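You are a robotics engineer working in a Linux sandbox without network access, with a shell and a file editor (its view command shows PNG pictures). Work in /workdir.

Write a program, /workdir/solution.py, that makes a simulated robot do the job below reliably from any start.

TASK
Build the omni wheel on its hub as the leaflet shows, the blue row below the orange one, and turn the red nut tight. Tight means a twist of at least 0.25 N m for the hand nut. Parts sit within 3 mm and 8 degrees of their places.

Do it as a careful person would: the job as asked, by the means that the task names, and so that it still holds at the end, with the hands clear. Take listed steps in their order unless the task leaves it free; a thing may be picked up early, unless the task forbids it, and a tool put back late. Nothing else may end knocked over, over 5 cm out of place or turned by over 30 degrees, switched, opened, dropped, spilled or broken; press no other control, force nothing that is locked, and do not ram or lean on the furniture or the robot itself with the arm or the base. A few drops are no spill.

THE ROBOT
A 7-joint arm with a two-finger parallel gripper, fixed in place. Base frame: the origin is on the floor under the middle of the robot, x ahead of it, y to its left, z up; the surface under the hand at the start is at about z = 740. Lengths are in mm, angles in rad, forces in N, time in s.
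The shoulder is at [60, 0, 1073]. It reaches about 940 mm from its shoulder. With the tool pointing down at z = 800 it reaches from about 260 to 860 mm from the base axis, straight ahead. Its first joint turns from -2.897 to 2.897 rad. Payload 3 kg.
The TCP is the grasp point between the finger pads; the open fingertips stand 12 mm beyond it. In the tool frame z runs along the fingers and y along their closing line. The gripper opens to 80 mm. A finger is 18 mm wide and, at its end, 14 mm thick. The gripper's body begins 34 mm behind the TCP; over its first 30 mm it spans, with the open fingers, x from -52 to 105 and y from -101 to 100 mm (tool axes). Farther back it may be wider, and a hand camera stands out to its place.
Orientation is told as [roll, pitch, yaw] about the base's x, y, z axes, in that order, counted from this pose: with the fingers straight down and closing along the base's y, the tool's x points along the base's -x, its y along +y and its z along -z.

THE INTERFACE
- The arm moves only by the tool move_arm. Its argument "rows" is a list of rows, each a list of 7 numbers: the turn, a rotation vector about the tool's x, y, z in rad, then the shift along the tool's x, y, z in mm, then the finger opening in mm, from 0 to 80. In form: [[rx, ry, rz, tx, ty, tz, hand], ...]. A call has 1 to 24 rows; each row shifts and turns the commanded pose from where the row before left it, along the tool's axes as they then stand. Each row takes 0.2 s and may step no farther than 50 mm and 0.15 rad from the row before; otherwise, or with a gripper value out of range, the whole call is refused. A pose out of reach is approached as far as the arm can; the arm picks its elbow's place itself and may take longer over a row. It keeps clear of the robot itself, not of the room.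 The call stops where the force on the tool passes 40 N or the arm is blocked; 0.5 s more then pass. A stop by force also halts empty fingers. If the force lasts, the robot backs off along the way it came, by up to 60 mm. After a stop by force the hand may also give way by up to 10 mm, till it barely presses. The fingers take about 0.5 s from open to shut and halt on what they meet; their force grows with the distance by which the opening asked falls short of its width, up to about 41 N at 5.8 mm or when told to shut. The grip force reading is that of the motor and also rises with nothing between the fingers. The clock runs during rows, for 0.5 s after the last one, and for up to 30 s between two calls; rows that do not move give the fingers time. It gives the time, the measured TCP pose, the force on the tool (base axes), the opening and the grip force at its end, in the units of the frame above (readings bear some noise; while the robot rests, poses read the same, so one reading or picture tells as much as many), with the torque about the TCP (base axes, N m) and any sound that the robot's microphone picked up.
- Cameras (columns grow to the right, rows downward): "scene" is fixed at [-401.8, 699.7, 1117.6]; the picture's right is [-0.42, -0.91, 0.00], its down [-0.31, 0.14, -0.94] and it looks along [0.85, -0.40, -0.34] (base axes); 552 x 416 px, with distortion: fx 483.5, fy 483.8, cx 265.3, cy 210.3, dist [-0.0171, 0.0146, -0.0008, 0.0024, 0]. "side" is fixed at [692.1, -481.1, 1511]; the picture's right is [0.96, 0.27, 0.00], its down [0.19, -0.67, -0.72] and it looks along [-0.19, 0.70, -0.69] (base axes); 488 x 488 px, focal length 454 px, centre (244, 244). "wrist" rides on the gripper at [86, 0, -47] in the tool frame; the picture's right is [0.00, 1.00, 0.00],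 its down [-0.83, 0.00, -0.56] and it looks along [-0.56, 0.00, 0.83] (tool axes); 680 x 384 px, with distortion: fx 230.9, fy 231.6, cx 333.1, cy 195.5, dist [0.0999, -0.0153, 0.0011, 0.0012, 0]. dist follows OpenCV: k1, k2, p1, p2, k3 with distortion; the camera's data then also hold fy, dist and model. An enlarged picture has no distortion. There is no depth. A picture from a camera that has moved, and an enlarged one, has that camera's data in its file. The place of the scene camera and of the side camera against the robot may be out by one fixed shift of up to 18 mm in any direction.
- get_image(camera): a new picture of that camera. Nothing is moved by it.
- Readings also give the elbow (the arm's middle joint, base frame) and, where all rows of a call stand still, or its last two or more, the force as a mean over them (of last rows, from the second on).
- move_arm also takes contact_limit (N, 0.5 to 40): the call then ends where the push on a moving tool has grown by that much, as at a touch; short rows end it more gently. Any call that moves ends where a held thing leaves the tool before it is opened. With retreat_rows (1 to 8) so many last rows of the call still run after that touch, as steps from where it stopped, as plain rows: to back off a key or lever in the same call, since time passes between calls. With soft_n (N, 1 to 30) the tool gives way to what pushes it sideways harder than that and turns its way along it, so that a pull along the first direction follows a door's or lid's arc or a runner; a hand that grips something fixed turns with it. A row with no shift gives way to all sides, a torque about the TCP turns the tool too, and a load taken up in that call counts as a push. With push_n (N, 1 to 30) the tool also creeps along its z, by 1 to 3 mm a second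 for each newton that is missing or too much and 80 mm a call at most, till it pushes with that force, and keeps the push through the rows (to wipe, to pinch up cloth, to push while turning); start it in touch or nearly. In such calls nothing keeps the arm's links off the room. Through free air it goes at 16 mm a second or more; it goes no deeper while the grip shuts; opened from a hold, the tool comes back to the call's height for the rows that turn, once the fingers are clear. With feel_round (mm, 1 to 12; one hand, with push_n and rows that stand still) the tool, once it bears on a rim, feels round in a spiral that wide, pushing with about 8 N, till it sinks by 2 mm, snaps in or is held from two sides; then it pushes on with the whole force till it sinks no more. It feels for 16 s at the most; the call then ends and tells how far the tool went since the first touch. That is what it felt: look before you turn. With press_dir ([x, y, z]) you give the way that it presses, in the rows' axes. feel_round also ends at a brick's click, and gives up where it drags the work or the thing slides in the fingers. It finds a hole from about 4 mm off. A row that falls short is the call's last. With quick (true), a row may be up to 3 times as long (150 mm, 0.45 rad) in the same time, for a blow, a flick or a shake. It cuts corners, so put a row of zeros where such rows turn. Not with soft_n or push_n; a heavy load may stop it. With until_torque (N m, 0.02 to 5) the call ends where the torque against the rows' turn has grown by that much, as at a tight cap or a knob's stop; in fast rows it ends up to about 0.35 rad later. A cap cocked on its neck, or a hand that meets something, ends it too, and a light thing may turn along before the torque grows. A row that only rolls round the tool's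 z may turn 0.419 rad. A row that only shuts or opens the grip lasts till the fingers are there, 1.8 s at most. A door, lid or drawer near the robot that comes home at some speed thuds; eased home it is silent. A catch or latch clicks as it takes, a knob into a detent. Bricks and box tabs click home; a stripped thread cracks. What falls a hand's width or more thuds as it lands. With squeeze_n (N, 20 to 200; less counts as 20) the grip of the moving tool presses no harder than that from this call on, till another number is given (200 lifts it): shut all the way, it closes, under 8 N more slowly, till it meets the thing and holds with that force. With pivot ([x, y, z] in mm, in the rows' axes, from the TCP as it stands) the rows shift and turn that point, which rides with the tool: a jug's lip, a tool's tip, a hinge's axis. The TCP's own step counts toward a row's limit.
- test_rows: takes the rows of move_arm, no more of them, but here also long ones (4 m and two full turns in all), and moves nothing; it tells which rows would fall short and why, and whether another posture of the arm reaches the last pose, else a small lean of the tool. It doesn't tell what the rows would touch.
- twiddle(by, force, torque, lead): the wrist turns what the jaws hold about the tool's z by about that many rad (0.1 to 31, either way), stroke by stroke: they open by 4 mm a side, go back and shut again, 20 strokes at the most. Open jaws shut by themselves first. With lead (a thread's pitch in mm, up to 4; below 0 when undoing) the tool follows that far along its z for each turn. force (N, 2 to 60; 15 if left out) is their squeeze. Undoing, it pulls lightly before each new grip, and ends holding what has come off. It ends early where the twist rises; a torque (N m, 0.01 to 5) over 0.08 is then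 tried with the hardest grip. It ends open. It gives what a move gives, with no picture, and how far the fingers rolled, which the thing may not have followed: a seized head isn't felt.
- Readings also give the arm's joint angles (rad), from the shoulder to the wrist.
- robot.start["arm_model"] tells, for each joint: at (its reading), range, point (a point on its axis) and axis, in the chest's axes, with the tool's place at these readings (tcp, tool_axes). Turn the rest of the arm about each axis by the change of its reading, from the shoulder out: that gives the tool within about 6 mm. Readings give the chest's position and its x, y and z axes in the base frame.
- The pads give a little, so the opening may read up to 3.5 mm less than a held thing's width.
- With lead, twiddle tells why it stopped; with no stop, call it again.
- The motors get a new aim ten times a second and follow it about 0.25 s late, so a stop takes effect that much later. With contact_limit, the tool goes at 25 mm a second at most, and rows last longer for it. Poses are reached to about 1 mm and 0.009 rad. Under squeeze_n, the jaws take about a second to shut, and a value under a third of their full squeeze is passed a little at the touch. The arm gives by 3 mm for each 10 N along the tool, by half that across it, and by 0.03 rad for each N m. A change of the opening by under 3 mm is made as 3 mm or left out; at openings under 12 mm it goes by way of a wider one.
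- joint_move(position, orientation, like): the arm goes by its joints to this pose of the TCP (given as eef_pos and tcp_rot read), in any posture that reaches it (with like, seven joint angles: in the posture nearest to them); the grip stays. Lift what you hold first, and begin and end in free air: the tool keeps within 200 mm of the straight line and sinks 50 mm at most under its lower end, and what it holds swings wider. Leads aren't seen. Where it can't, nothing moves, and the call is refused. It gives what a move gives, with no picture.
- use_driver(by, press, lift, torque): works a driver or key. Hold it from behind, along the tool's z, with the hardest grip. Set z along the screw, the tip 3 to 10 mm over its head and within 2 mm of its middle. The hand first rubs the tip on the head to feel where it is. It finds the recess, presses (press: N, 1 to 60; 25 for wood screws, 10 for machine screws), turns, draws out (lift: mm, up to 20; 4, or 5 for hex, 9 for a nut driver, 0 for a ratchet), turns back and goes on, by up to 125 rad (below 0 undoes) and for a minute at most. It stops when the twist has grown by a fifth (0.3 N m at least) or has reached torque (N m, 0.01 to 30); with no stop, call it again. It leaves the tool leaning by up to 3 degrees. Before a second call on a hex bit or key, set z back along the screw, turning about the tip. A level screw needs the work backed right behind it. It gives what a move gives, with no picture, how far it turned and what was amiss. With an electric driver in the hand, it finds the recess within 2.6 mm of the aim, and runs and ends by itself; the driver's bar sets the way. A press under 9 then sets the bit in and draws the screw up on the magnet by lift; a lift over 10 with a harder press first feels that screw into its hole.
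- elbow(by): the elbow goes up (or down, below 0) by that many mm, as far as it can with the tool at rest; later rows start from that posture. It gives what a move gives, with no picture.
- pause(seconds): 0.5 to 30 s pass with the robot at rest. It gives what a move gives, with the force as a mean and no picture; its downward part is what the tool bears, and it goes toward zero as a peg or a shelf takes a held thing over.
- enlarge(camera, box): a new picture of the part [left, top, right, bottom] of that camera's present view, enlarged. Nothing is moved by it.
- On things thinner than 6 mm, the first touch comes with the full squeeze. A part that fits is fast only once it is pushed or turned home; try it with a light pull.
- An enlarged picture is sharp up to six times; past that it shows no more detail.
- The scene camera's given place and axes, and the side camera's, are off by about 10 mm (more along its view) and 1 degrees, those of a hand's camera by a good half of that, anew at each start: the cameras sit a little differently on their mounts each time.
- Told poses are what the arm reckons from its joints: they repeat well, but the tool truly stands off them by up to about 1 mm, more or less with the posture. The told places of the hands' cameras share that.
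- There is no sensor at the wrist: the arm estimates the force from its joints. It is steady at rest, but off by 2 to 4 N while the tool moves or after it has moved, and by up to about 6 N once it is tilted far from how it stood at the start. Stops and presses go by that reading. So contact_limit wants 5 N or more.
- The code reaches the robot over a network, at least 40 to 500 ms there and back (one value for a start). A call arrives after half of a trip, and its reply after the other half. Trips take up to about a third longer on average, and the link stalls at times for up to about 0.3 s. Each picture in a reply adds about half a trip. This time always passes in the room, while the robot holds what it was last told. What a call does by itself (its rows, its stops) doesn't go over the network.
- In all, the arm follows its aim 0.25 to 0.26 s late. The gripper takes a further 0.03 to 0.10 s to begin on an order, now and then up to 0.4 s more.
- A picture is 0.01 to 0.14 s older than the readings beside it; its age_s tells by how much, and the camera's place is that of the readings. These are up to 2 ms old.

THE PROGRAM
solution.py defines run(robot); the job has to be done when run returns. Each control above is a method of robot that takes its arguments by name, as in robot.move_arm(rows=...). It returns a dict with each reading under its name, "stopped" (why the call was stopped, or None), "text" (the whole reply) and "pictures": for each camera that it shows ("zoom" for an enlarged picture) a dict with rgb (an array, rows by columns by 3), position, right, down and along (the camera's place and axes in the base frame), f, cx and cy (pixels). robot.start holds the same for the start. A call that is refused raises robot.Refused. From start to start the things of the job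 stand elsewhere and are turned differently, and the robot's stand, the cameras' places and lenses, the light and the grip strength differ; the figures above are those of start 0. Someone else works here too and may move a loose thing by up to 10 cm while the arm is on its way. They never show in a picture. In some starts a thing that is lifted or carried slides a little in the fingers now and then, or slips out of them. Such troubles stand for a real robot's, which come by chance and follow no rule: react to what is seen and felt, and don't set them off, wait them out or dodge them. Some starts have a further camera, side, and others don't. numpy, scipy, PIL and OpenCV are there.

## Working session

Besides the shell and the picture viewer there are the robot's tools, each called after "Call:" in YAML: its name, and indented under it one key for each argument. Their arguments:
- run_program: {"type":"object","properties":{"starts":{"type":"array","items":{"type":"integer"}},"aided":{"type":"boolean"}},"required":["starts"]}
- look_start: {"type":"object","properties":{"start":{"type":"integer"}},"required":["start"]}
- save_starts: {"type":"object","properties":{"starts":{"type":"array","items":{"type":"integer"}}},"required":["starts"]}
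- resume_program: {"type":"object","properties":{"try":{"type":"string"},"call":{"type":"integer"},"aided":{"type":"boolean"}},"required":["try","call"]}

Start 0 reads:
t: 0.0
eef_pos: [389.9, 289.1, 1025.2]
tcp_rot: [0.0, 0.0, 0.0]
ft_force: [0.0, 0.0, 0.0]
moment: [0.0, 0.0, 0.0]
finger_gap: 80.0
grip_force: 0.0
joint angles: [0.712, -0.271, 0.007, 2.494, 0.002, 0.918, 0.717]
elbow: [56.1, -2.9, 1400.0]
chest position: [0.2, 0.1, 1073.1]
chest axes: [[1.0, 0.0, 0.0], [0.0, 1.0, 0.0], [0.0, 0.0, 1.0]]
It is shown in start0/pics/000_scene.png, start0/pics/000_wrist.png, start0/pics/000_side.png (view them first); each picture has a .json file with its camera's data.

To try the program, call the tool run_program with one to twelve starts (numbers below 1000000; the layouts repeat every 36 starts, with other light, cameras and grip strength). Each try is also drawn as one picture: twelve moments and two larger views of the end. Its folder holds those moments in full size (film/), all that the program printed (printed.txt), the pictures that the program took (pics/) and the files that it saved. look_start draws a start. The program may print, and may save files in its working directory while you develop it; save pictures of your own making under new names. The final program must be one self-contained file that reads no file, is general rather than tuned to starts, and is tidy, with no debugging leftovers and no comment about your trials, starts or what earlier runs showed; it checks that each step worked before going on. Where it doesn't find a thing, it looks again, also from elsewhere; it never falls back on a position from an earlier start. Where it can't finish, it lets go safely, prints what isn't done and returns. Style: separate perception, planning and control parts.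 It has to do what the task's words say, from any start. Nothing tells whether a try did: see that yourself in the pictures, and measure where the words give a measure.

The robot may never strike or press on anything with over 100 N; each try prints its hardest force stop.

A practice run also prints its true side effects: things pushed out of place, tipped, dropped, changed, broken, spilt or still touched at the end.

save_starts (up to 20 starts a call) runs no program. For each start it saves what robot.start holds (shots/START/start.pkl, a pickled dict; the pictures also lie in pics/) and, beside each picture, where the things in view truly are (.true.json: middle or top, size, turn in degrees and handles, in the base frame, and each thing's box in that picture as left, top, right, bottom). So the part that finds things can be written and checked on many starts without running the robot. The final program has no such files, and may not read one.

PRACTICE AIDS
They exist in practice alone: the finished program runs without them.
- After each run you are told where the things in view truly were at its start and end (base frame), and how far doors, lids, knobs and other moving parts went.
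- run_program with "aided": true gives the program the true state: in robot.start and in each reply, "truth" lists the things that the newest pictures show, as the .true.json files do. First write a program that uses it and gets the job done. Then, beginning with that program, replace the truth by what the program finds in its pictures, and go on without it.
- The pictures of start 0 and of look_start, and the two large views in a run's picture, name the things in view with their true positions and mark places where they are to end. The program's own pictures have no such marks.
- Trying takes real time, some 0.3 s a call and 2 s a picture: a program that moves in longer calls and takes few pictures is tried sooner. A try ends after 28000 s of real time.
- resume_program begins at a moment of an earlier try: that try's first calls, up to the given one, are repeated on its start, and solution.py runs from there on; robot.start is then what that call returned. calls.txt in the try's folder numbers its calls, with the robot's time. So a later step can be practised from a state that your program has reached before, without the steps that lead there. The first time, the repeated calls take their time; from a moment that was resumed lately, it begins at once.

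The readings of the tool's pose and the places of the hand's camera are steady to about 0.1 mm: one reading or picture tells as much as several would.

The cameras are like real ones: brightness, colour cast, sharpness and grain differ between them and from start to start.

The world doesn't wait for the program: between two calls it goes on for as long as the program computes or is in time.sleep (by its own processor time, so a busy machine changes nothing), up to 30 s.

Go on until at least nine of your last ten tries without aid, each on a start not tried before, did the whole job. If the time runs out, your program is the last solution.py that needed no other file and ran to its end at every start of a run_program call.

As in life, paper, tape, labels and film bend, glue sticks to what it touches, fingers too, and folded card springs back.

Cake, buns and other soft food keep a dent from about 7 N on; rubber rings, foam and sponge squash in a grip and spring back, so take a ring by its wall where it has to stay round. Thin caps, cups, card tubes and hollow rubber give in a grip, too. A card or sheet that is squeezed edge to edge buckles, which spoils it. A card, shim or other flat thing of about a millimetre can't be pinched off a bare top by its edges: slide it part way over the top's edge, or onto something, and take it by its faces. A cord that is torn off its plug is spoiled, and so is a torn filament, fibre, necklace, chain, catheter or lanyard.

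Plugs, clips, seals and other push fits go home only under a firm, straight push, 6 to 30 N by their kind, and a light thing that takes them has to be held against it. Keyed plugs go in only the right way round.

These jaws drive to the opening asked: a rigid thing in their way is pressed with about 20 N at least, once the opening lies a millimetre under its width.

```bash
cd /workdir; ls -laR . | head -50; for f in start0/pics/*.json; do echo $f; cat $f; echo; done; nproc; python3 -c "import numpy, scipy, cv2, PIL; print(numpy.__version__, scipy.__version__, cv2.__version__, PIL.__version__)"
```

```text
.:
total 16
drwxr-xr-x  4 agent agent 4096 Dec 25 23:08 .
drwxr-xr-x 22 root  root  4096 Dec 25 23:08 ..
drwxr-xr-x  2 agent agent 4096 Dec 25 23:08 pics
drwxr-xr-x  3 agent agent 4096 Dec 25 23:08 start0

./pics:
total 8
drwxr-xr-x 2 agent agent 4096 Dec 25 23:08 .
drwxr-xr-x 4 agent agent 4096 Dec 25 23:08 ..

./start0:
total 12
drwxr-xr-x 3 agent agent 4096 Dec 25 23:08 .
drwxr-xr-x 4 agent agent 4096 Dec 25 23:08 ..
drwxr-xr-x 2 agent agent 4096 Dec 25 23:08 pics

./start0/pics:
total 1044
drwxr-xr-x 2 agent agent   4096 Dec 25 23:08 .
drwxr-xr-x 3 agent agent   4096 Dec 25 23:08 ..
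-rw-r--r-- 1 agent agent    277 Jan  1  1970 000_scene.json
-rw-r--r-- 1 agent agent 332435 Jan  1  1970 000_scene.png
-rw-r--r-- 1 agent agent    194 Jan  1  1970 000_side.json
-rw-r--r-- 1 agent agent 335013 Jan  1  1970 000_side.png
-rw-r--r-- 1 agent agent    272 Jan  1  1970 000_wrist.json
-rw-r--r-- 1 agent agent 376801 Jan  1  1970 000_wrist.png
start0/pics/000_scene.json
{"position": [-401.8, 699.7, 1117.6], "right": [-0.4228, -0.9062, 0.0], "down": [-0.3093, 0.1443, -0.9399], "along": [0.8518, -0.3974, -0.3414], "f": 483.5, "cx": 265.3, "cy": 210.3, "fy": 483.8, "dist": [-0.0171, 0.0146, -0.0008, 0.0024, 0], "model": "radial", "age_s": 0.114}
start0/pics/000_side.json
{"position": [692.1, -481.1, 1511.0], "right": [0.9635, 0.2676, 0.0], "down": [0.1852, -0.6669, -0.7218], "along": [-0.1931, 0.6955, -0.6921], "f": 453.8, "cx": 244.0, "cy": 244.0, "age_s": 0.1}
start0/pics/000_wrist.json
{"position": [304.0, 289.1, 1073.0], "right": [-0.0014, 1.0, -0.0004], "down": [0.8268, 0.0014, 0.5626], "along": [0.5626, 0.0005, -0.8268], "f": 230.9, "cx": 333.1, "cy": 195.5, "fy": 231.6, "dist": [0.0999, -0.0153, 0.0011, 0.0012, 0], "model": "radial", "age_s": 0.105}
2
2.3.5 1.16.1 4.12.0 12.3.0
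```

View /workdir/start0/pics/000_scene.png

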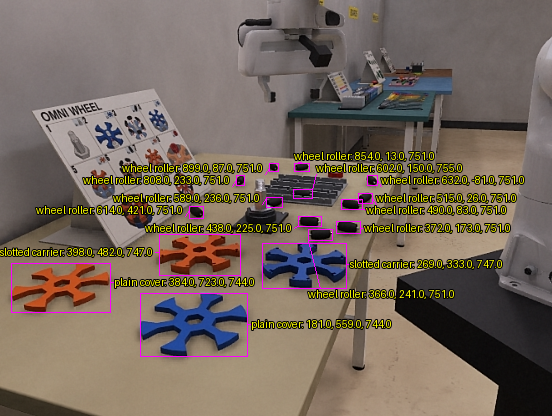

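View /workdir/start0/pics/000_wrist.png

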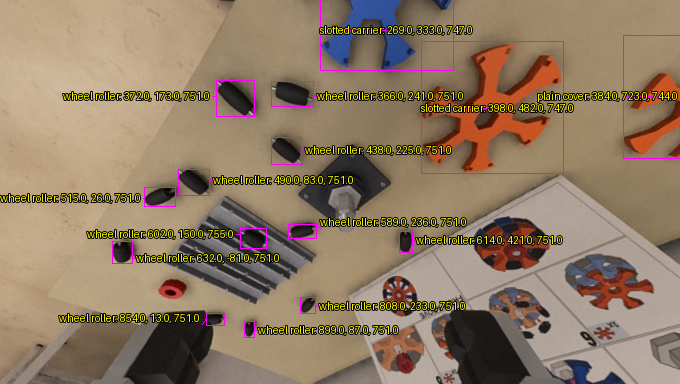

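View /workdir/start0/pics/000_side.png

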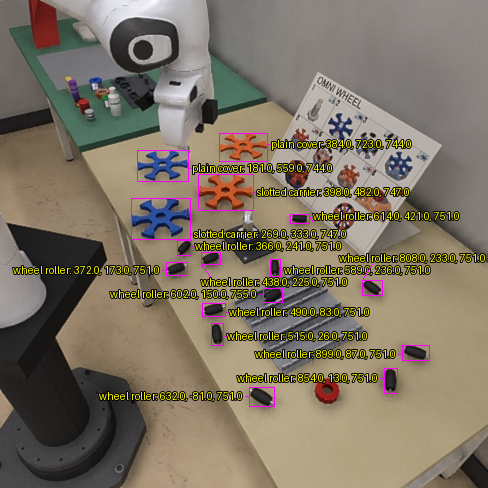

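Call:
save_starts:
  starts: [0,1,2,3,4,5,6,7,8,9,10,11,12,13,14,15,16,17,18,19]

```text
shots/0: start.pkl, pics/000_scene.true.json, pics/000_wrist.true.json, pics/000_side.true.json
shots/1: start.pkl, pics/000_scene.true.json, pics/000_wrist.true.json, pics/000_side.true.json
shots/2: start.pkl, pics/000_scene.true.json, pics/000_wrist.true.json, pics/000_side.true.json
shots/3: start.pkl, pics/000_scene.true.json, pics/000_wrist.true.json, pics/000_side.true.json
shots/4: start.pkl, pics/000_scene.true.json, pics/000_wrist.true.json, pics/000_side.true.json
shots/5: start.pkl, pics/000_scene.true.json, pics/000_wrist.true.json, pics/000_side.true.json
shots/6: start.pkl, pics/000_scene.true.json, pics/000_wrist.true.json, pics/000_side.true.json
shots/7: start.pkl, pics/000_scene.true.json, pics/000_wrist.true.json, pics/000_side.true.json
shots/8: start.pkl, pics/000_scene.true.json, pics/000_wrist.true.json, pics/000_side.true.json
shots/9: start.pkl, pics/000_scene.true.json, pics/000_wrist.true.json, pics/000_side.true.json
shots/10: start.pkl, pics/000_scene.true.json, pics/000_wrist.true.json, pics/000_side.true.json
shots/11: start.pkl, pics/000_scene.true.json, pics/000_wrist.true.json, pics/000_side.true.json
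shots/12: start.pkl, pics/000_scene.true.json, pics/000_wrist.true.json, pics/000_side.true.json
shots/13: start.pkl, pics/000_scene.true.json, pics/000_wrist.true.json, pics/000_side.true.json
shots/14: start.pkl, pics/000_scene.true.json, pics/000_wrist.true.json, pics/000_side.true.json
shots/15: start.pkl, pics/000_scene.true.json, pics/000_wrist.true.json, pics/000_side.true.json
shots/16: start.pkl, pics/000_scene.true.json, pics/000_wrist.true.json, pics/000_side.true.json
shots/17: start.pkl, pics/000_scene.true.json, pics/000_wrist.true.json, pics/000_side.true.json
shots/18: start.pkl, pics/000_scene.true.json, pics/000_wrist.true.json, pics/000_side.true.json
shots/19: start.pkl, pics/000_scene.true.json, pics/000_wrist.true.json, pics/000_side.true.json
```

```bash
cd /workdir; ls -R shots | head -40; cat shots/0/pics/*wrist*.true.json; python3 -c "
import pickle
d=pickle.load(open('shots/0/start.pkl','rb'))
for k,v in d.items():
    if k=='pictures':
        for c,p in v.items(): print(c,{a:(b.shape if a=='rgb' else b) for a,b in p.items()})
    else: print(k,v)
"
```

```text
shots:
0
1
10
11
12
13
14
15
16
17
18
19
2
3
4
5
6
7
8
9

shots/0:
pics
start.pkl

shots/0/pics:
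000_scene.json
000_scene.png
000_scene.true.json
000_side.json
000_side.png
000_side.true.json
000_wrist.json
000_wrist.png
000_wrist.true.json

shots/1:
pics
start.pkl
{"time_s": 0.0, "things": [{"name": "slotted carrier", "centre": [269.0, 333.0, 747.0], "size": [143.0, 149.0, 14.0], "yaw": 56.0, "tilt": 0, "foot_top_z": [740.0, 754.0], "box": [320, -4, 453, 70]}, {"name": "wheel roller", "centre": [589.0, 236.0, 751.0], "size": [50.0, 21.0, 21.0], "yaw": 103.0, "tilt": 0, "foot_top_z": [740.0, 761.0], "box": [288, 224, 316, 238]}, {"name": "wheel roller", "centre": [366.0, 241.0, 751.0], "size": [50.0, 21.0, 21.0], "yaw": -105.0, "tilt": 0, "foot_top_z": [740.0, 761.0], "box": [271, 81, 313, 106]}, {"name": "wheel roller", "centre": [602.0, 150.0, 755.0], "size": [50.0, 21.0, 21.0], "yaw": -132.0, "tilt": 0, "foot_top_z": [744.0, 765.0], "box": [240, 228, 266, 248]}, {"name": "wheel roller", "centre": [614.0, 421.0, 751.0], "size": [50.0, 21.0, 21.0], "yaw": -173.0, "tilt": 0, "foot_top_z": [740.0, 761.0], "box": [399, 231, 412, 252]}, {"name": "wheel roller", "centre": [899.0, 87.0, 751.0], "size": [50.0, 21.0, 21.0], "yaw": -8.0, "tilt": 0, "foot_top_z": [740.0, 761.0], "box": [244, 321, 254, 337]}, {"name": "wheel roller", "centre": [438.0, 225.0, 751.0], "size": [50.0, 21.0, 21.0], "yaw": -134.0, "tilt": 0, "foot_top_z": [740.0, 761.0], "box": [271, 137, 301, 164]}, {"name": "plain cover", "centre": [181.0, 559.0, 744.0], "size": [143.0, 149.0, 9.0], "yaw": -69.0, "tilt": 0, "foot_top_z": [740.0, 749.0]}, {"name": "slotted carrier", "centre": [398.0, 482.0, 747.0], "size": [149.0, 143.0, 14.0], "yaw": -46.0, "tilt": 0, "foot_top_z": [740.0, 754.0], "box": [421, 41, 563, 173]}, {"name": "wheel roller", "centre": [372.0, 173.0, 751.0], "size": [50.0, 21.0, 21.0], "yaw":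 -138.0, "tilt": 0, "foot_top_z": [740.0, 761.0], "box": [216, 80, 254, 116]}, {"name": "wheel roller", "centre": [515.0, 26.0, 751.0], "size": [50.0, 21.0, 21.0], "yaw": -65.0, "tilt": 0, "foot_top_z": [740.0, 761.0], "box": [144, 187, 175, 206]}, {"name": "wheel roller", "centre": [632.0, -81.0, 751.0], "size": [50.0, 21.0, 21.0], "yaw": 163.0, "tilt": 0, "foot_top_z": [740.0, 761.0], "box": [112, 241, 132, 263]}, {"name": "wheel roller", "centre": [490.0, 83.0, 751.0], "size": [50.0, 21.0, 21.0], "yaw": 33.0, "tilt": 0, "foot_top_z": [740.0, 761.0], "box": [178, 169, 209, 195]}, {"name": "wheel roller", "centre": [808.0, 233.0, 751.0], "size": [50.0, 21.0, 21.0], "yaw": 147.0, "tilt": 0, "foot_top_z": [740.0, 761.0], "box": [300, 297, 315, 313]}, {"name": "wheel roller", "centre": [854.0, 13.0, 751.0], "size": [50.0, 21.0, 21.0], "yaw": -89.0, "tilt": 0, "foot_top_z": [740.0, 761.0], "box": [206, 313, 224, 325]}, {"name": "plain cover", "centre": [384.0, 723.0, 744.0], "size": [149.0, 143.0, 9.0], "yaw": 144.0, "tilt": 0, "foot_top_z": [740.0, 749.0], "box": [623, 35, 711, 158]}]}stopped None
text t: 0.0
eef_pos: [389.9, 289.1, 1025.2]
tcp_rot: [0.0, 0.0, 0.0]
ft_force: [0.0, 0.0, 0.0]
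moment: [0.0, 0.0, 0.0]
finger_gap: 80.0
grip_force: 0.0
joint angles: [0.712, -0.271, 0.007, 2.494, 0.002, 0.918, 0.717]
elbow: [56.1, -2.9, 1400.0]
chest position: [0.2, 0.1, 1073.1]
chest axes: [[1.0, 0.0, 0.0], [0.0, 1.0, 0.0], [0.0, 0.0, 1.0]]
t 0.0
eef_pos [389.9, 289.1, 1025.2]
tcp_rot [0.0, 0.0, 0.0]
ft_force [0.0, 0.0, 0.0]
moment [0.0, 0.0, 0.0]
finger_gap 80.0
grip_force 0.0
joint angles [0.712, -0.271, 0.007, 2.494, 0.002, 0.918, 0.717]
elbow [56.1, -2.9, 1400.0]
chest position [0.2, 0.1, 1073.1]
chest axes [[1.0, 0.0, 0.0], [0.0, 1.0, 0.0], [0.0, 0.0, 1.0]]
scene {'position': array([-401.8,  699.7, 1117.6]), 'right': array([-0.4228, -0.9062,  0.    ]), 'down': array([-0.3093,  0.1443, -0.9399]), 'along': array([ 0.8518, -0.3974, -0.3414]), 'f': 483.5, 'cx': 265.3, 'cy': 210.3, 'fy': 483.8, 'dist': array([-0.0171,  0.0146, -0.0008,  0.0024,  0.    ]), 'model': 'radial', 'age_s': 0.114, 'rgb': (416, 552, 3)}
wrist {'position': array([ 304. ,  289.1, 1073. ]), 'right': array([-1.4e-03,  1.0e+00, -4.0e-04]), 'down': array([0.8268, 0.0014, 0.5626]), 'along': array([ 5.626e-01,  5.000e-04, -8.268e-01]), 'f': 230.9, 'cx': 333.1, 'cy': 195.5, 'fy': 231.6, 'dist': array([ 0.0999, -0.0153,  0.0011,  0.0012,  0.    ]), 'model': 'radial', 'age_s': 0.105, 'rgb': (384, 680, 3)}
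side {'position': array([ 692.1, -481.1, 1511. ]), 'right': array([0.9635, 0.2676, 0.    ]), 'down': array([ 0.1852, -0.6669, -0.7218]), 'along': array([-0.1931,  0.6955, -0.6921]), 'f': 453.8, 'cx': 244.0, 'cy': 244.0, 'age_s': 0.1, 'rgb': (488, 488, 3)}
arm_model {'at': [0.7114, -0.27035, 0.00768, 2.4932, 0.00244, 0.91769, 0.71733], 'range': [[-2.86234, 2.86234], [-1.72788, 1.72788], [-2.86234, 2.86234], [0.10472, 3.03687], [-2.86234, 2.86234], [-0.57596, 3.12414], [-3.64774, 2.07694]], 'point': [[60.0, 0.0, 0.0], [60.0, 0.0, 0.0], [-3.9, -55.1, 304.5], [55.9, -2.7, 326.6], [323.5, 230.9, 159.1], [323.5, 230.9, 159.1], [389.9, 288.8, 52.2]], 'axis': [[0.0, 0.0, 1.0], [-0.6528, 0.7575, 0.0], [-0.2023, -0.1743, 0.9637], [-0.6584, 0.7527, -0.002], [0.599, 0.5224, -0.6069], [-0.6573, 0.7537, -0.0001], [0.0008, 0.0006, -1.0]], 'slides': [False, False, False, False, False, False, False], 'tcp': [390.0, 288.9, -47.8], 'tool_axes': [[-1.0, 0.0002, -0.0008], [0.0002, 1.0, 0.0006], [0.0008, 0.0006, -1.0]]}
```

```bash
cd /workdir; mkdir -p dev; cat > dev/mont.py <<'E'
import sys,cv2,numpy as np
def mont(files,out,cols,scale=1.0):
    ims=[cv2.imread(f) for f in files]
    ims=[cv2.resize(i,None,fx=scale,fy=scale,interpolation=cv2.INTER_AREA if scale<1 else cv2.INTER_CUBIC) for i in ims]
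    h=max(i.shape[0] for i in ims);w=max(i.shape[1] for i in ims)
    rows=(len(ims)+cols-1)//cols
    M=np.zeros((rows*h,cols*w,3),np.uint8)
    for k,i in enumerate(ims):
        M[k//cols*h:k//cols*h+i.shape[0],k%cols*w:k%cols*w+i.shape[1]]=i
    cv2.imwrite(out,M)
if __name__=='__main__':
    mont(sys.argv[4:],sys.argv[1],int(sys.argv[2]),float(sys.argv[3]))
E
python3 dev/mont.py dev/m.png 3 1 shots/{1,2,3,4,5,6,7,8,9}/pics/000_side.png
python3 dev/mont.py dev/m2.png 3 0.85 shots/{1,2,3,4,5,6,7,8,9}/pics/000_wrist.png
python3 - <<'E'
import json,pickle
for s in range(20):
    d=pickle.load(open(f'shots/{s}/start.pkl','rb'))
    T=json.load(open(f'shots/{s}/pics/000_side.true.json'))['things']
    print(s,d['eef_pos'],d['tcp_rot'],d['chest position'],list(d['pictures']),d['pictures']['wrist']['rgb'].shape,d['pictures']['wrist']['f'],set(t['name'] for t in T),len(T))
E
```

```text
0 [389.9, 289.1, 1025.2] [0.0, 0.0, 0.0] [0.2, 0.1, 1073.1] ['scene', 'wrist', 'side'] (384, 680, 3) 230.9 {'slotted carrier', 'plain cover', 'wheel roller'} 16
1 [197.2, 341.7, 1051.6] [-0.002, 0.0, 0.0] [-0.0, 0.2, 1072.9] ['scene', 'wrist', 'side'] (384, 680, 3) 230.9 {'slotted carrier', 'plain cover', 'wheel roller'} 16
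2 [72.0, 477.3, 1059.3] [0.0, 0.002, 0.0] [-0.0, -0.0, 1073.1] ['scene', 'wrist', 'side'] (384, 680, 3) 230.9 {'slotted carrier', 'plain cover', 'wheel roller'} 16
3 [412.6, 326.0, 1074.7] [0.0, 0.0, 0.0] [-0.0, 0.0, 1073.1] ['scene', 'wrist', 'side'] (384, 680, 3) 230.9 {'slotted carrier', 'plain cover', 'wheel roller'} 16
4 [472.6, 12.0, 1067.2] [0.0, 0.0, 0.0] [-0.0, 0.0, 1073.0] ['scene', 'wrist', 'side'] (384, 680, 3) 230.9 {'slotted carrier', 'plain cover', 'wheel roller'} 16
5 [381.7, 299.5, 1099.4] [0.0, 0.0, 0.0] [0.1, -0.1, 1073.1] ['scene', 'wrist', 'side'] (384, 680, 3) 230.9 {'slotted carrier', 'plain cover', 'wheel roller'} 16
6 [296.4, 474.7, 1127.1] [0.0, 0.0, 0.0] [0.1, 0.1, 1073.1] ['scene', 'wrist', 'side'] (384, 680, 3) 230.9 {'slotted carrier', 'plain cover', 'wheel roller'} 16
7 [374.8, -292.2, 1057.0] [0.0, -0.002, 0.004] [-0.1, -0.0, 1072.9] ['scene', 'wrist', 'side'] (384, 680, 3) 230.9 {'slotted carrier', 'plain cover', 'wheel roller'} 16
8 [80.1, 439.7, 1067.5] [0.0, 0.0, -0.001] [0.0, -0.1, 1073.1] ['scene', 'wrist', 'side'] (384, 680, 3) 230.9 {'slotted carrier', 'plain cover', 'wheel roller'} 16
9 [486.5, 13.4, 1080.3] [0.0, -0.002, 0.0] [0.0, 0.2, 1072.8] ['scene', 'wrist', 'side'] (384, 680, 3) 230.9 {'slotted carrier', 'plain cover', 'wheel roller'} 16
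10 [512.2, 17.8, 1083.1] [0.0, 0.0, 0.0] [0.1, -0.1, 1073.0] ['scene', 'wrist', 'side'] (384, 680, 3) 230.9 {'slotted carrier', 'plain cover', 'wheel roller'} 16
11 [373.4, -171.9, 1069.8] [0.0, 0.0, 0.0] [-0.0, 0.0, 1073.0] ['scene', 'wrist', 'side'] (384, 680, 3) 230.9 {'slotted carrier', 'plain cover', 'wheel roller'} 16
12 [391.5, 170.8, 1098.5] [0.0, 0.0, 0.0] [0.1, 0.0, 1073.1] ['scene', 'wrist', 'side'] (384, 680, 3) 230.9 {'slotted carrier', 'plain cover', 'wheel roller'} 16
13 [494.9, 134.4, 1027.6] [0.0, 0.0, 0.0] [0.2, 0.1, 1073.1] ['scene', 'wrist', 'side'] (384, 680, 3) 230.9 {'slotted carrier', 'plain cover', 'wheel roller'} 16
14 [390.6, 126.6, 1114.0] [-0.002, 0.002, 0.002] [-0.0, 0.1, 1073.1] ['scene', 'wrist', 'side'] (384, 680, 3) 230.9 {'slotted carrier', 'plain cover', 'wheel roller'} 16
15 [184.5, 395.0, 1097.3] [-0.002, 0.0, -0.002] [-0.1, 0.1, 1073.0] ['scene', 'wrist', 'side'] (384, 680, 3) 230.9 {'slotted carrier', 'plain cover', 'wheel roller'} 16
16 [348.9, -288.5, 1096.0] [0.0, -0.002, -0.002] [0.1, 0.2, 1073.0] ['scene', 'wrist', 'side'] (384, 680, 3) 230.9 {'slotted carrier', 'plain cover', 'wheel roller'} 16
17 [368.0, 316.4, 1052.0] [0.0, 0.0, 0.004] [-0.1, 0.1, 1072.9] ['scene', 'wrist', 'side'] (384, 680, 3) 230.9 {'slotted carrier', 'plain cover', 'wheel roller'} 16
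18 [444.9, -121.1, 1045.1] [0.0, 0.0, 0.0] [0.0, -0.1, 1072.9] ['scene', 'wrist', 'side'] (384, 680, 3) 230.9 {'slotted carrier', 'plain cover', 'wheel roller'} 16
19 [375.1, 185.5, 1097.7] [0.0, 0.0, -0.002] [0.1, 0.0, 1073.1] ['scene', 'wrist', 'side'] (384, 680, 3) 230.9 {'slotted carrier', 'plain cover', 'wheel roller'} 16
```

View /workdir/dev/m.png

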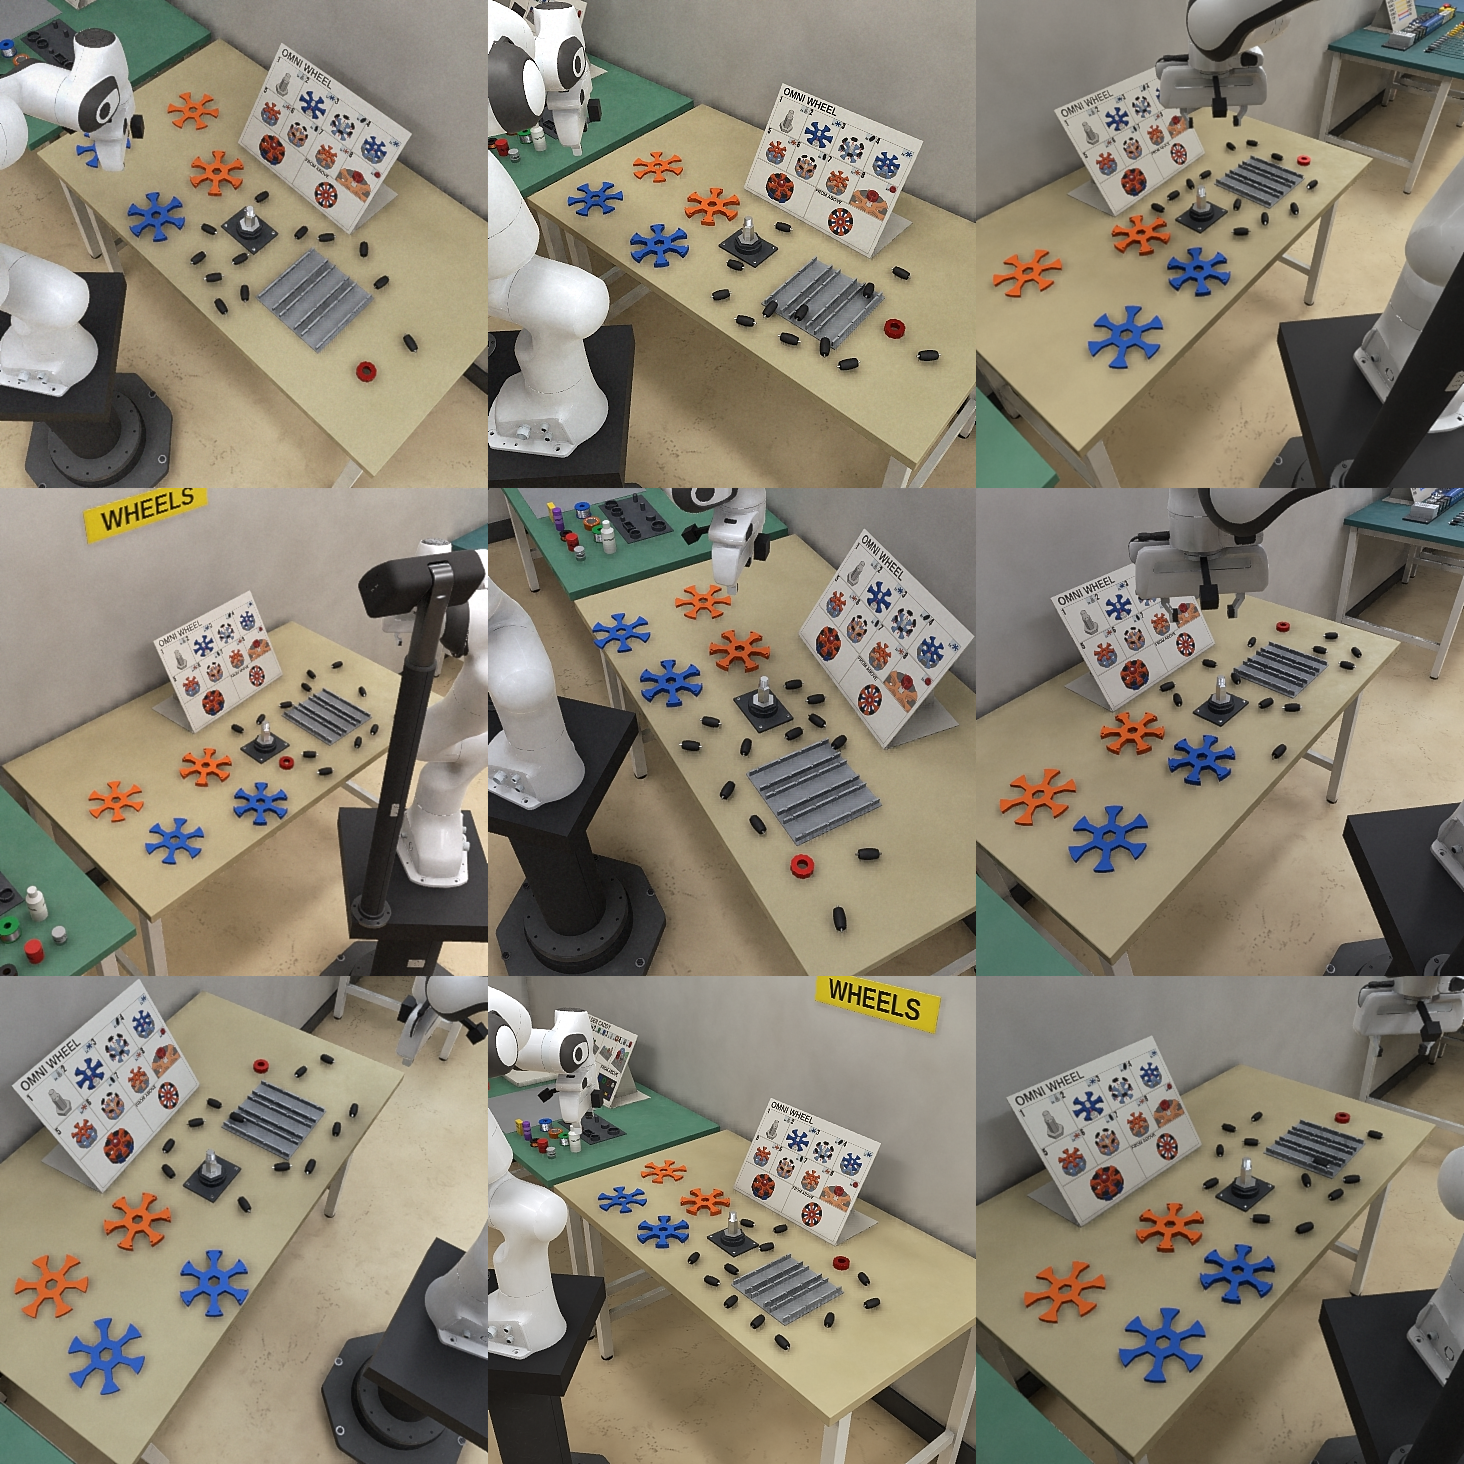

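View /workdir/dev/m2.png

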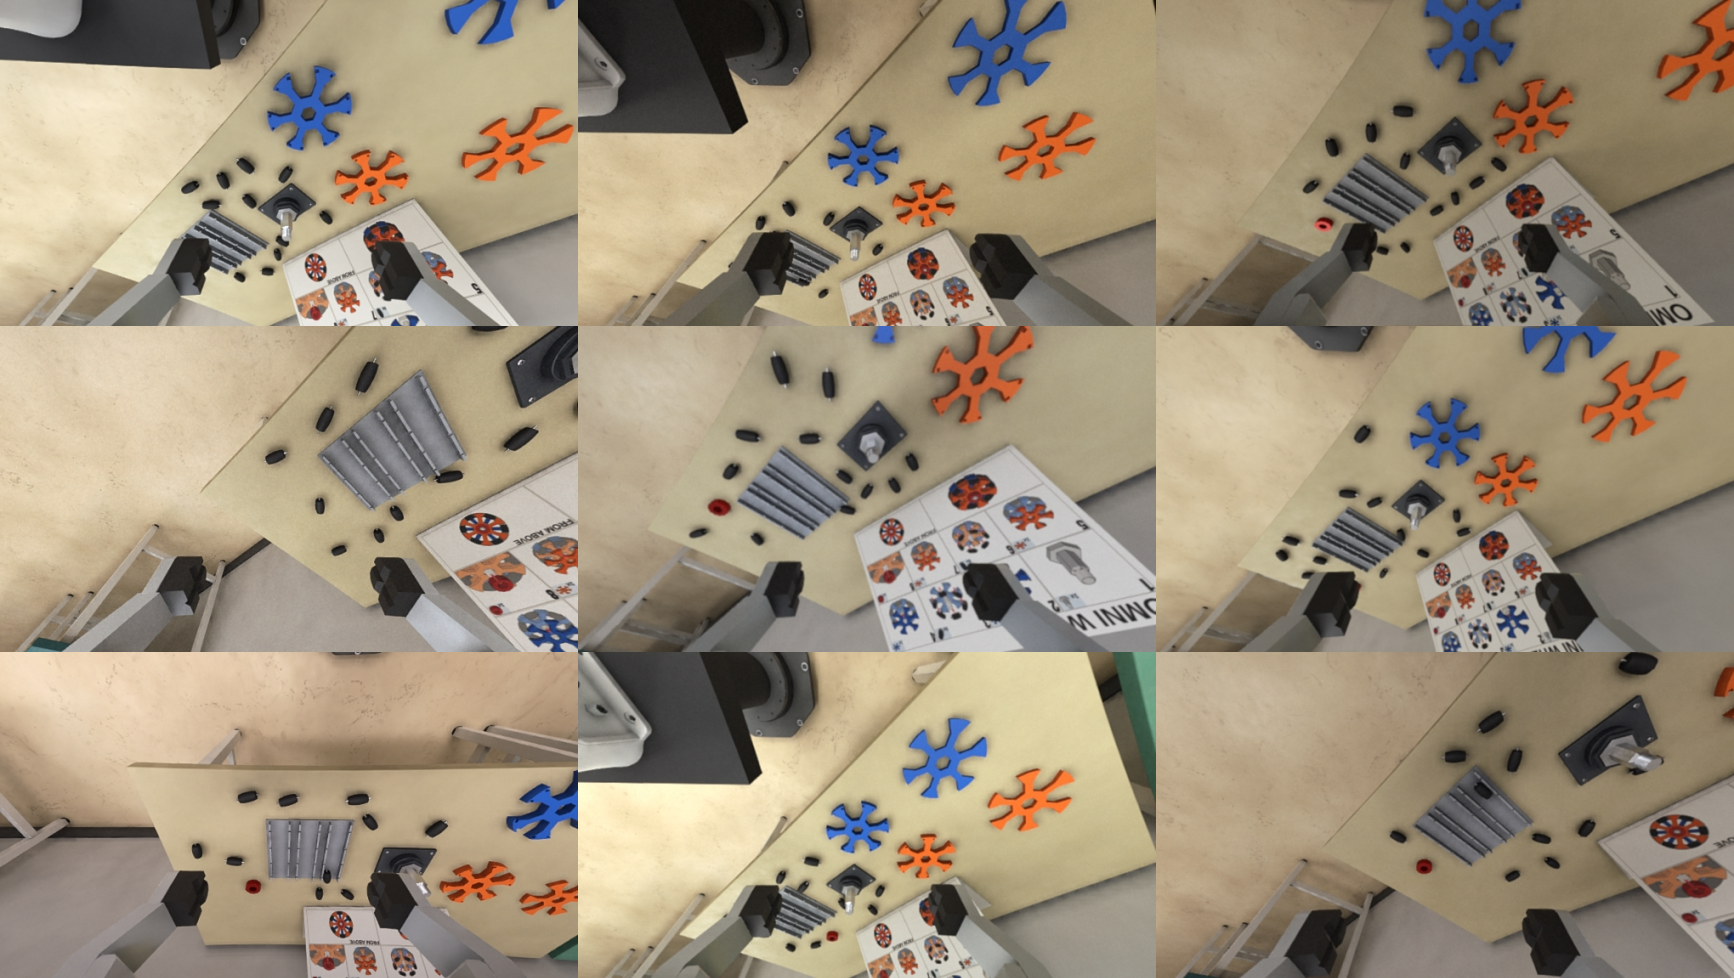

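Call:
save_starts:
  starts: [20,21,22,23,24,25,26,27,28,29,30,31,32,33,34,35]

```text
shots/20: start.pkl, pics/000_scene.true.json, pics/000_wrist.true.json, pics/000_side.true.json
shots/21: start.pkl, pics/000_scene.true.json, pics/000_wrist.true.json, pics/000_side.true.json
shots/22: start.pkl, pics/000_scene.true.json, pics/000_wrist.true.json, pics/000_side.true.json
shots/23: start.pkl, pics/000_scene.true.json, pics/000_wrist.true.json, pics/000_side.true.json
shots/24: start.pkl, pics/000_scene.true.json, pics/000_wrist.true.json, pics/000_side.true.json
shots/25: start.pkl, pics/000_scene.true.json, pics/000_wrist.true.json, pics/000_side.true.json
shots/26: start.pkl, pics/000_scene.true.json, pics/000_wrist.true.json, pics/000_side.true.json
shots/27: start.pkl, pics/000_scene.true.json, pics/000_wrist.true.json, pics/000_side.true.json
shots/28: start.pkl, pics/000_scene.true.json, pics/000_wrist.true.json, pics/000_side.true.json
shots/29: start.pkl, pics/000_scene.true.json, pics/000_wrist.true.json, pics/000_side.true.json
shots/30: start.pkl, pics/000_scene.true.json, pics/000_wrist.true.json, pics/000_side.true.json
shots/31: start.pkl, pics/000_scene.true.json, pics/000_wrist.true.json, pics/000_side.true.json
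shots/32: start.pkl, pics/000_scene.true.json, pics/000_wrist.true.json, pics/000_side.true.json
shots/33: start.pkl, pics/000_scene.true.json, pics/000_wrist.true.json, pics/000_side.true.json
shots/34: start.pkl, pics/000_scene.true.json, pics/000_wrist.true.json, pics/000_side.true.json
shots/35: start.pkl, pics/000_scene.true.json, pics/000_wrist.true.json, pics/000_side.true.json
```

```bash
cd /workdir; cat > solution.py <<'E'
import numpy as np
def run(robot):
    print(robot.start.keys())
    print(robot.start.get('truth'))
    r=robot.enlarge(camera='scene',box=[25,85,205,245])
    print(r['text'])
    print({k:v for k,v in r['pictures']['zoom'].items() if k!='rgb'}, r['pictures']['zoom']['rgb'].shape)
    for b in ([28,100,118,170],[90,85,180,155],[50,140,140,210],[110,125,200,195],[70,180,160,250],[120,160,210,230],[230,170,300,230]):
        r=robot.enlarge(camera='scene',box=b)
    r=robot.enlarge(camera='wrist',box=[290,140,400,230])
    print({k:v for k,v in r['pictures']['zoom'].items() if k!='rgb'}, r['pictures']['zoom']['rgb'].shape)
    r=robot.enlarge(camera='wrist',box=[410,30,570,180])
    print({k:v for k,v in r['pictures']['zoom'].items() if k!='rgb'}, r['pictures']['zoom']['rgb'].shape)
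    r=robot.enlarge(camera='wrist',box=[0,0,680,384])
    print({k:v for k,v in r['pictures']['zoom'].items() if k!='rgb'}, r['pictures']['zoom']['rgb'].shape)
    r=robot.move_arm(rows=[[0,0,0,0,0,10,80]])
    print(r.keys(), r['text'], r['pictures'].keys())
E
```

```text
(no output)
```

Call:
run_program:
  starts: [0]
  aided: true

```text
start 0: the program ran to its end; ended at 7 s after 12 calls; force stops 0; side effects: none; picture: runs/003_start0/film.png
truly, at the start (base frame, mm): slotted carrier middle [269.0, 333.0, 747.0], turned 56.0 degrees; wheel roller middle [589.0, 236.0, 751.0], turned 103.0 degrees; wheel roller middle [366.0, 241.0, 751.0], turned -105.0 degrees; wheel roller middle [602.0, 150.0, 755.0], turned -132.0 degrees; wheel roller middle [614.0, 421.0, 751.0], turned -173.0 degrees; wheel roller middle [899.0, 87.0, 751.0], turned -8.0 degrees; wheel roller middle [438.0, 225.0, 751.0], turned -134.0 degrees; plain cover middle [181.0, 559.0, 744.0], turned -69.0 degrees; slotted carrier middle [398.0, 482.0, 747.0], turned -46.0 degrees; wheel roller middle [372.0, 173.0, 751.0], turned -138.0 degrees; wheel roller middle [515.0, 26.0, 751.0], turned -65.0 degrees; wheel roller middle [632.0, -81.0, 751.0], turned 163.0 degrees; wheel roller middle [490.0, 83.0, 751.0], turned 33.0 degrees; wheel roller middle [808.0, 233.0, 751.0], turned 147.0 degrees; wheel roller middle [854.0, 13.0, 751.0], turned -89.0 degrees; plain cover middle [384.0, 723.0, 744.0], turned 144.0 degrees
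truly, at the end (base frame, mm): slotted carrier middle [269.0, 333.0, 747.0], turned 56.0 degrees; wheel roller middle [589.0, 236.0, 751.0], turned 103.0 degrees; wheel roller middle [366.0, 241.0, 751.0], turned -105.0 degrees; wheel roller middle [602.0, 150.0, 755.0], turned -132.0 degrees; wheel roller middle [614.0, 421.0, 751.0], turned -173.0 degrees; wheel roller middle [899.0, 87.0, 751.0], turned -8.0 degrees; wheel roller middle [438.0, 225.0, 751.0], turned -134.0 degrees; plain cover middle [181.0, 559.0, 744.0], turned -69.0 degrees; slotted carrier middle [398.0, 482.0, 747.0], turned -46.0 degrees; wheel roller middle [372.0, 173.0, 751.0], turned -138.0 degrees; wheel roller middle [515.0, 26.0, 751.0], turned -65.0 degrees; wheel roller middle [632.0, -81.0, 751.0], turned 163.0 degrees; wheel roller middle [490.0, 83.0, 751.0], turned 33.0 degrees; wheel roller middle [808.0, 233.0, 751.0], turned 147.0 degrees; wheel roller middle [854.0, 13.0, 751.0], turned -89.0 degrees; plain cover middle [384.0, 723.0, 744.0], turned 144.0 degrees
ize': [50.0, 21.0, 21.0], 'yaw': -65.0, 'tilt': 0, 'foot_top_z': [740.0, 761.0]}, {'name': 'wheel roller', 'centre': [632.0, -81.0, 751.0], 'size': [50.0, 21.0, 21.0], 'yaw': 163.0, 'tilt': 0, 'foot_top_z': [740.0, 761.0]}, {'name': 'wheel roller', 'centre': [490.0, 83.0, 751.0], 'size': [50.0, 21.0, 21.0], 'yaw': 33.0, 'tilt': 0, 'foot_top_z': [740.0, 761.0]}, {'name': 'wheel roller', 'centre': [808.0, 233.0, 751.0], 'size': [50.0, 21.0, 21.0], 'yaw': 147.0, 'tilt': 0, 'foot_top_z': [740.0, 761.0]}, {'name': 'wheel roller', 'centre': [854.0, 13.0, 751.0], 'size': [50.0, 21.0, 21.0], 'yaw': -89.0, 'tilt': 0, 'foot_top_z': [740.0, 761.0]}, {'name': 'plain cover', 'centre': [384.0, 723.0, 744.0], 'size': [149.0, 143.0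, 9.0], 'yaw': 144.0, 'tilt': 0, 'foot_top_z': [740.0, 749.0]}]
2.59 times; it has an f, cx and cy of its own
{'position': array([-401.8,  699.7, 1117.6]), 'right': array([-0.4228, -0.9062,  0.    ]), 'down': array([-0.3093,  0.1443, -0.9399]), 'along': array([ 0.8518, -0.3974, -0.3414]), 'f': 1254.5, 'cx': 668.2, 'cy': 326.4, 'age_s': 0.113} (417, 552, 3)
{'position': array([ 304. ,  289.1, 1073. ]), 'right': array([-1.4e-03,  1.0e+00, -4.0e-04]), 'down': array([0.8268, 0.0014, 0.5626]), 'along': array([ 5.626e-01,  4.000e-04, -8.268e-01]), 'f': 995.2, 'cx': 289.7, 'cy': 237.1, 'age_s': 0.116} (385, 680, 3)
{'position': array([ 304. ,  289.1, 1073. ]), 'right': array([-1.3e-03,  1.0e+00, -4.0e-04]), 'down': array([0.8268, 0.0013, 0.5626]), 'along': array([ 5.626e-01,  4.000e-04, -8.268e-01]), 'f': 622.7, 'cx': -54.1, 'cy': 423.9, 'age_s': 0.108} (385, 680, 3)
{'position': array([ 304. ,  289.1, 1073. ]), 'right': array([-1.4e-03,  1.0e+00, -4.0e-04]), 'down': array([0.8268, 0.0014, 0.5626]), 'along': array([ 5.626e-01,  5.000e-04, -8.268e-01]), 'f': 245.1, 'cx': 335.4, 'cy': 196.0, 'age_s': 0.103} (385, 680, 3)
dict_keys(['stopped', 'text', 't', 'eef_pos', 'tcp_rot', 'ft_force', 'moment', 'finger_gap', 'grip_force', 'joint angles', 'elbow', "joints allow a turn about the tool's z of", 'chest position', 'chest axes', 'truth', 'pictures']) t: 6.8
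eef_pos: [390.3, 288.7, 1015.3]
tcp_rot: [0.0, 0.0, 0.0]
ft_force: [-0.5, 0.5, 1.8]
moment: [-0.06, -0.2, 0.15]
finger_gap: 80.0
grip_force: 0.1
joint angles: [0.71, -0.255, 0.009, 2.506, 0.003, 0.89, 0.717]
elbow: [60.1, 0.9, 1400.1]
joints allow a turn about the tool's z of: [1.396, -4.538]
chest position: [0.2, 0.1, 1073.1]
chest axes: [[1.0, 0.0, 0.0], [0.0, 1.0, 0.0], [0.0, 0.0, 1.0]] dict_keys([])
```

```bash
cd /workdir; ls runs/003_start0 runs/003_start0/pics; cat runs/003_start0/calls.txt; python3 dev/mont.py dev/m.png 3 1 runs/003_start0/pics/*zoom*.png
```

```text
runs/003_start0:
calls.txt
film
film.png
pics
printed.txt
solution.py

runs/003_start0/pics:
000_scene.json
000_scene.png
000_side.json
000_side.png
000_wrist.json
000_wrist.png
001_zoom.json
001_zoom.png
002_zoom.json
002_zoom.png
003_zoom.json
003_zoom.png
004_zoom.json
004_zoom.png
005_zoom.json
005_zoom.png
006_zoom.json
006_zoom.png
007_zoom.json
007_zoom.png
008_zoom.json
008_zoom.png
009_zoom.json
009_zoom.png
010_zoom.json
010_zoom.png
012_zoom.json
012_zoom.png
1 0.2 s enlarge
2 0.7 s enlarge
3 1.3 s enlarge
4 1.8 s enlarge
5 2.3 s enlarge
6 2.9 s enlarge
7 3.5 s enlarge
8 4.0 s enlarge
9 4.5 s enlarge
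10 5.1 s enlarge
11 5.6 s enlarge
12 6.8 s move_arm
```

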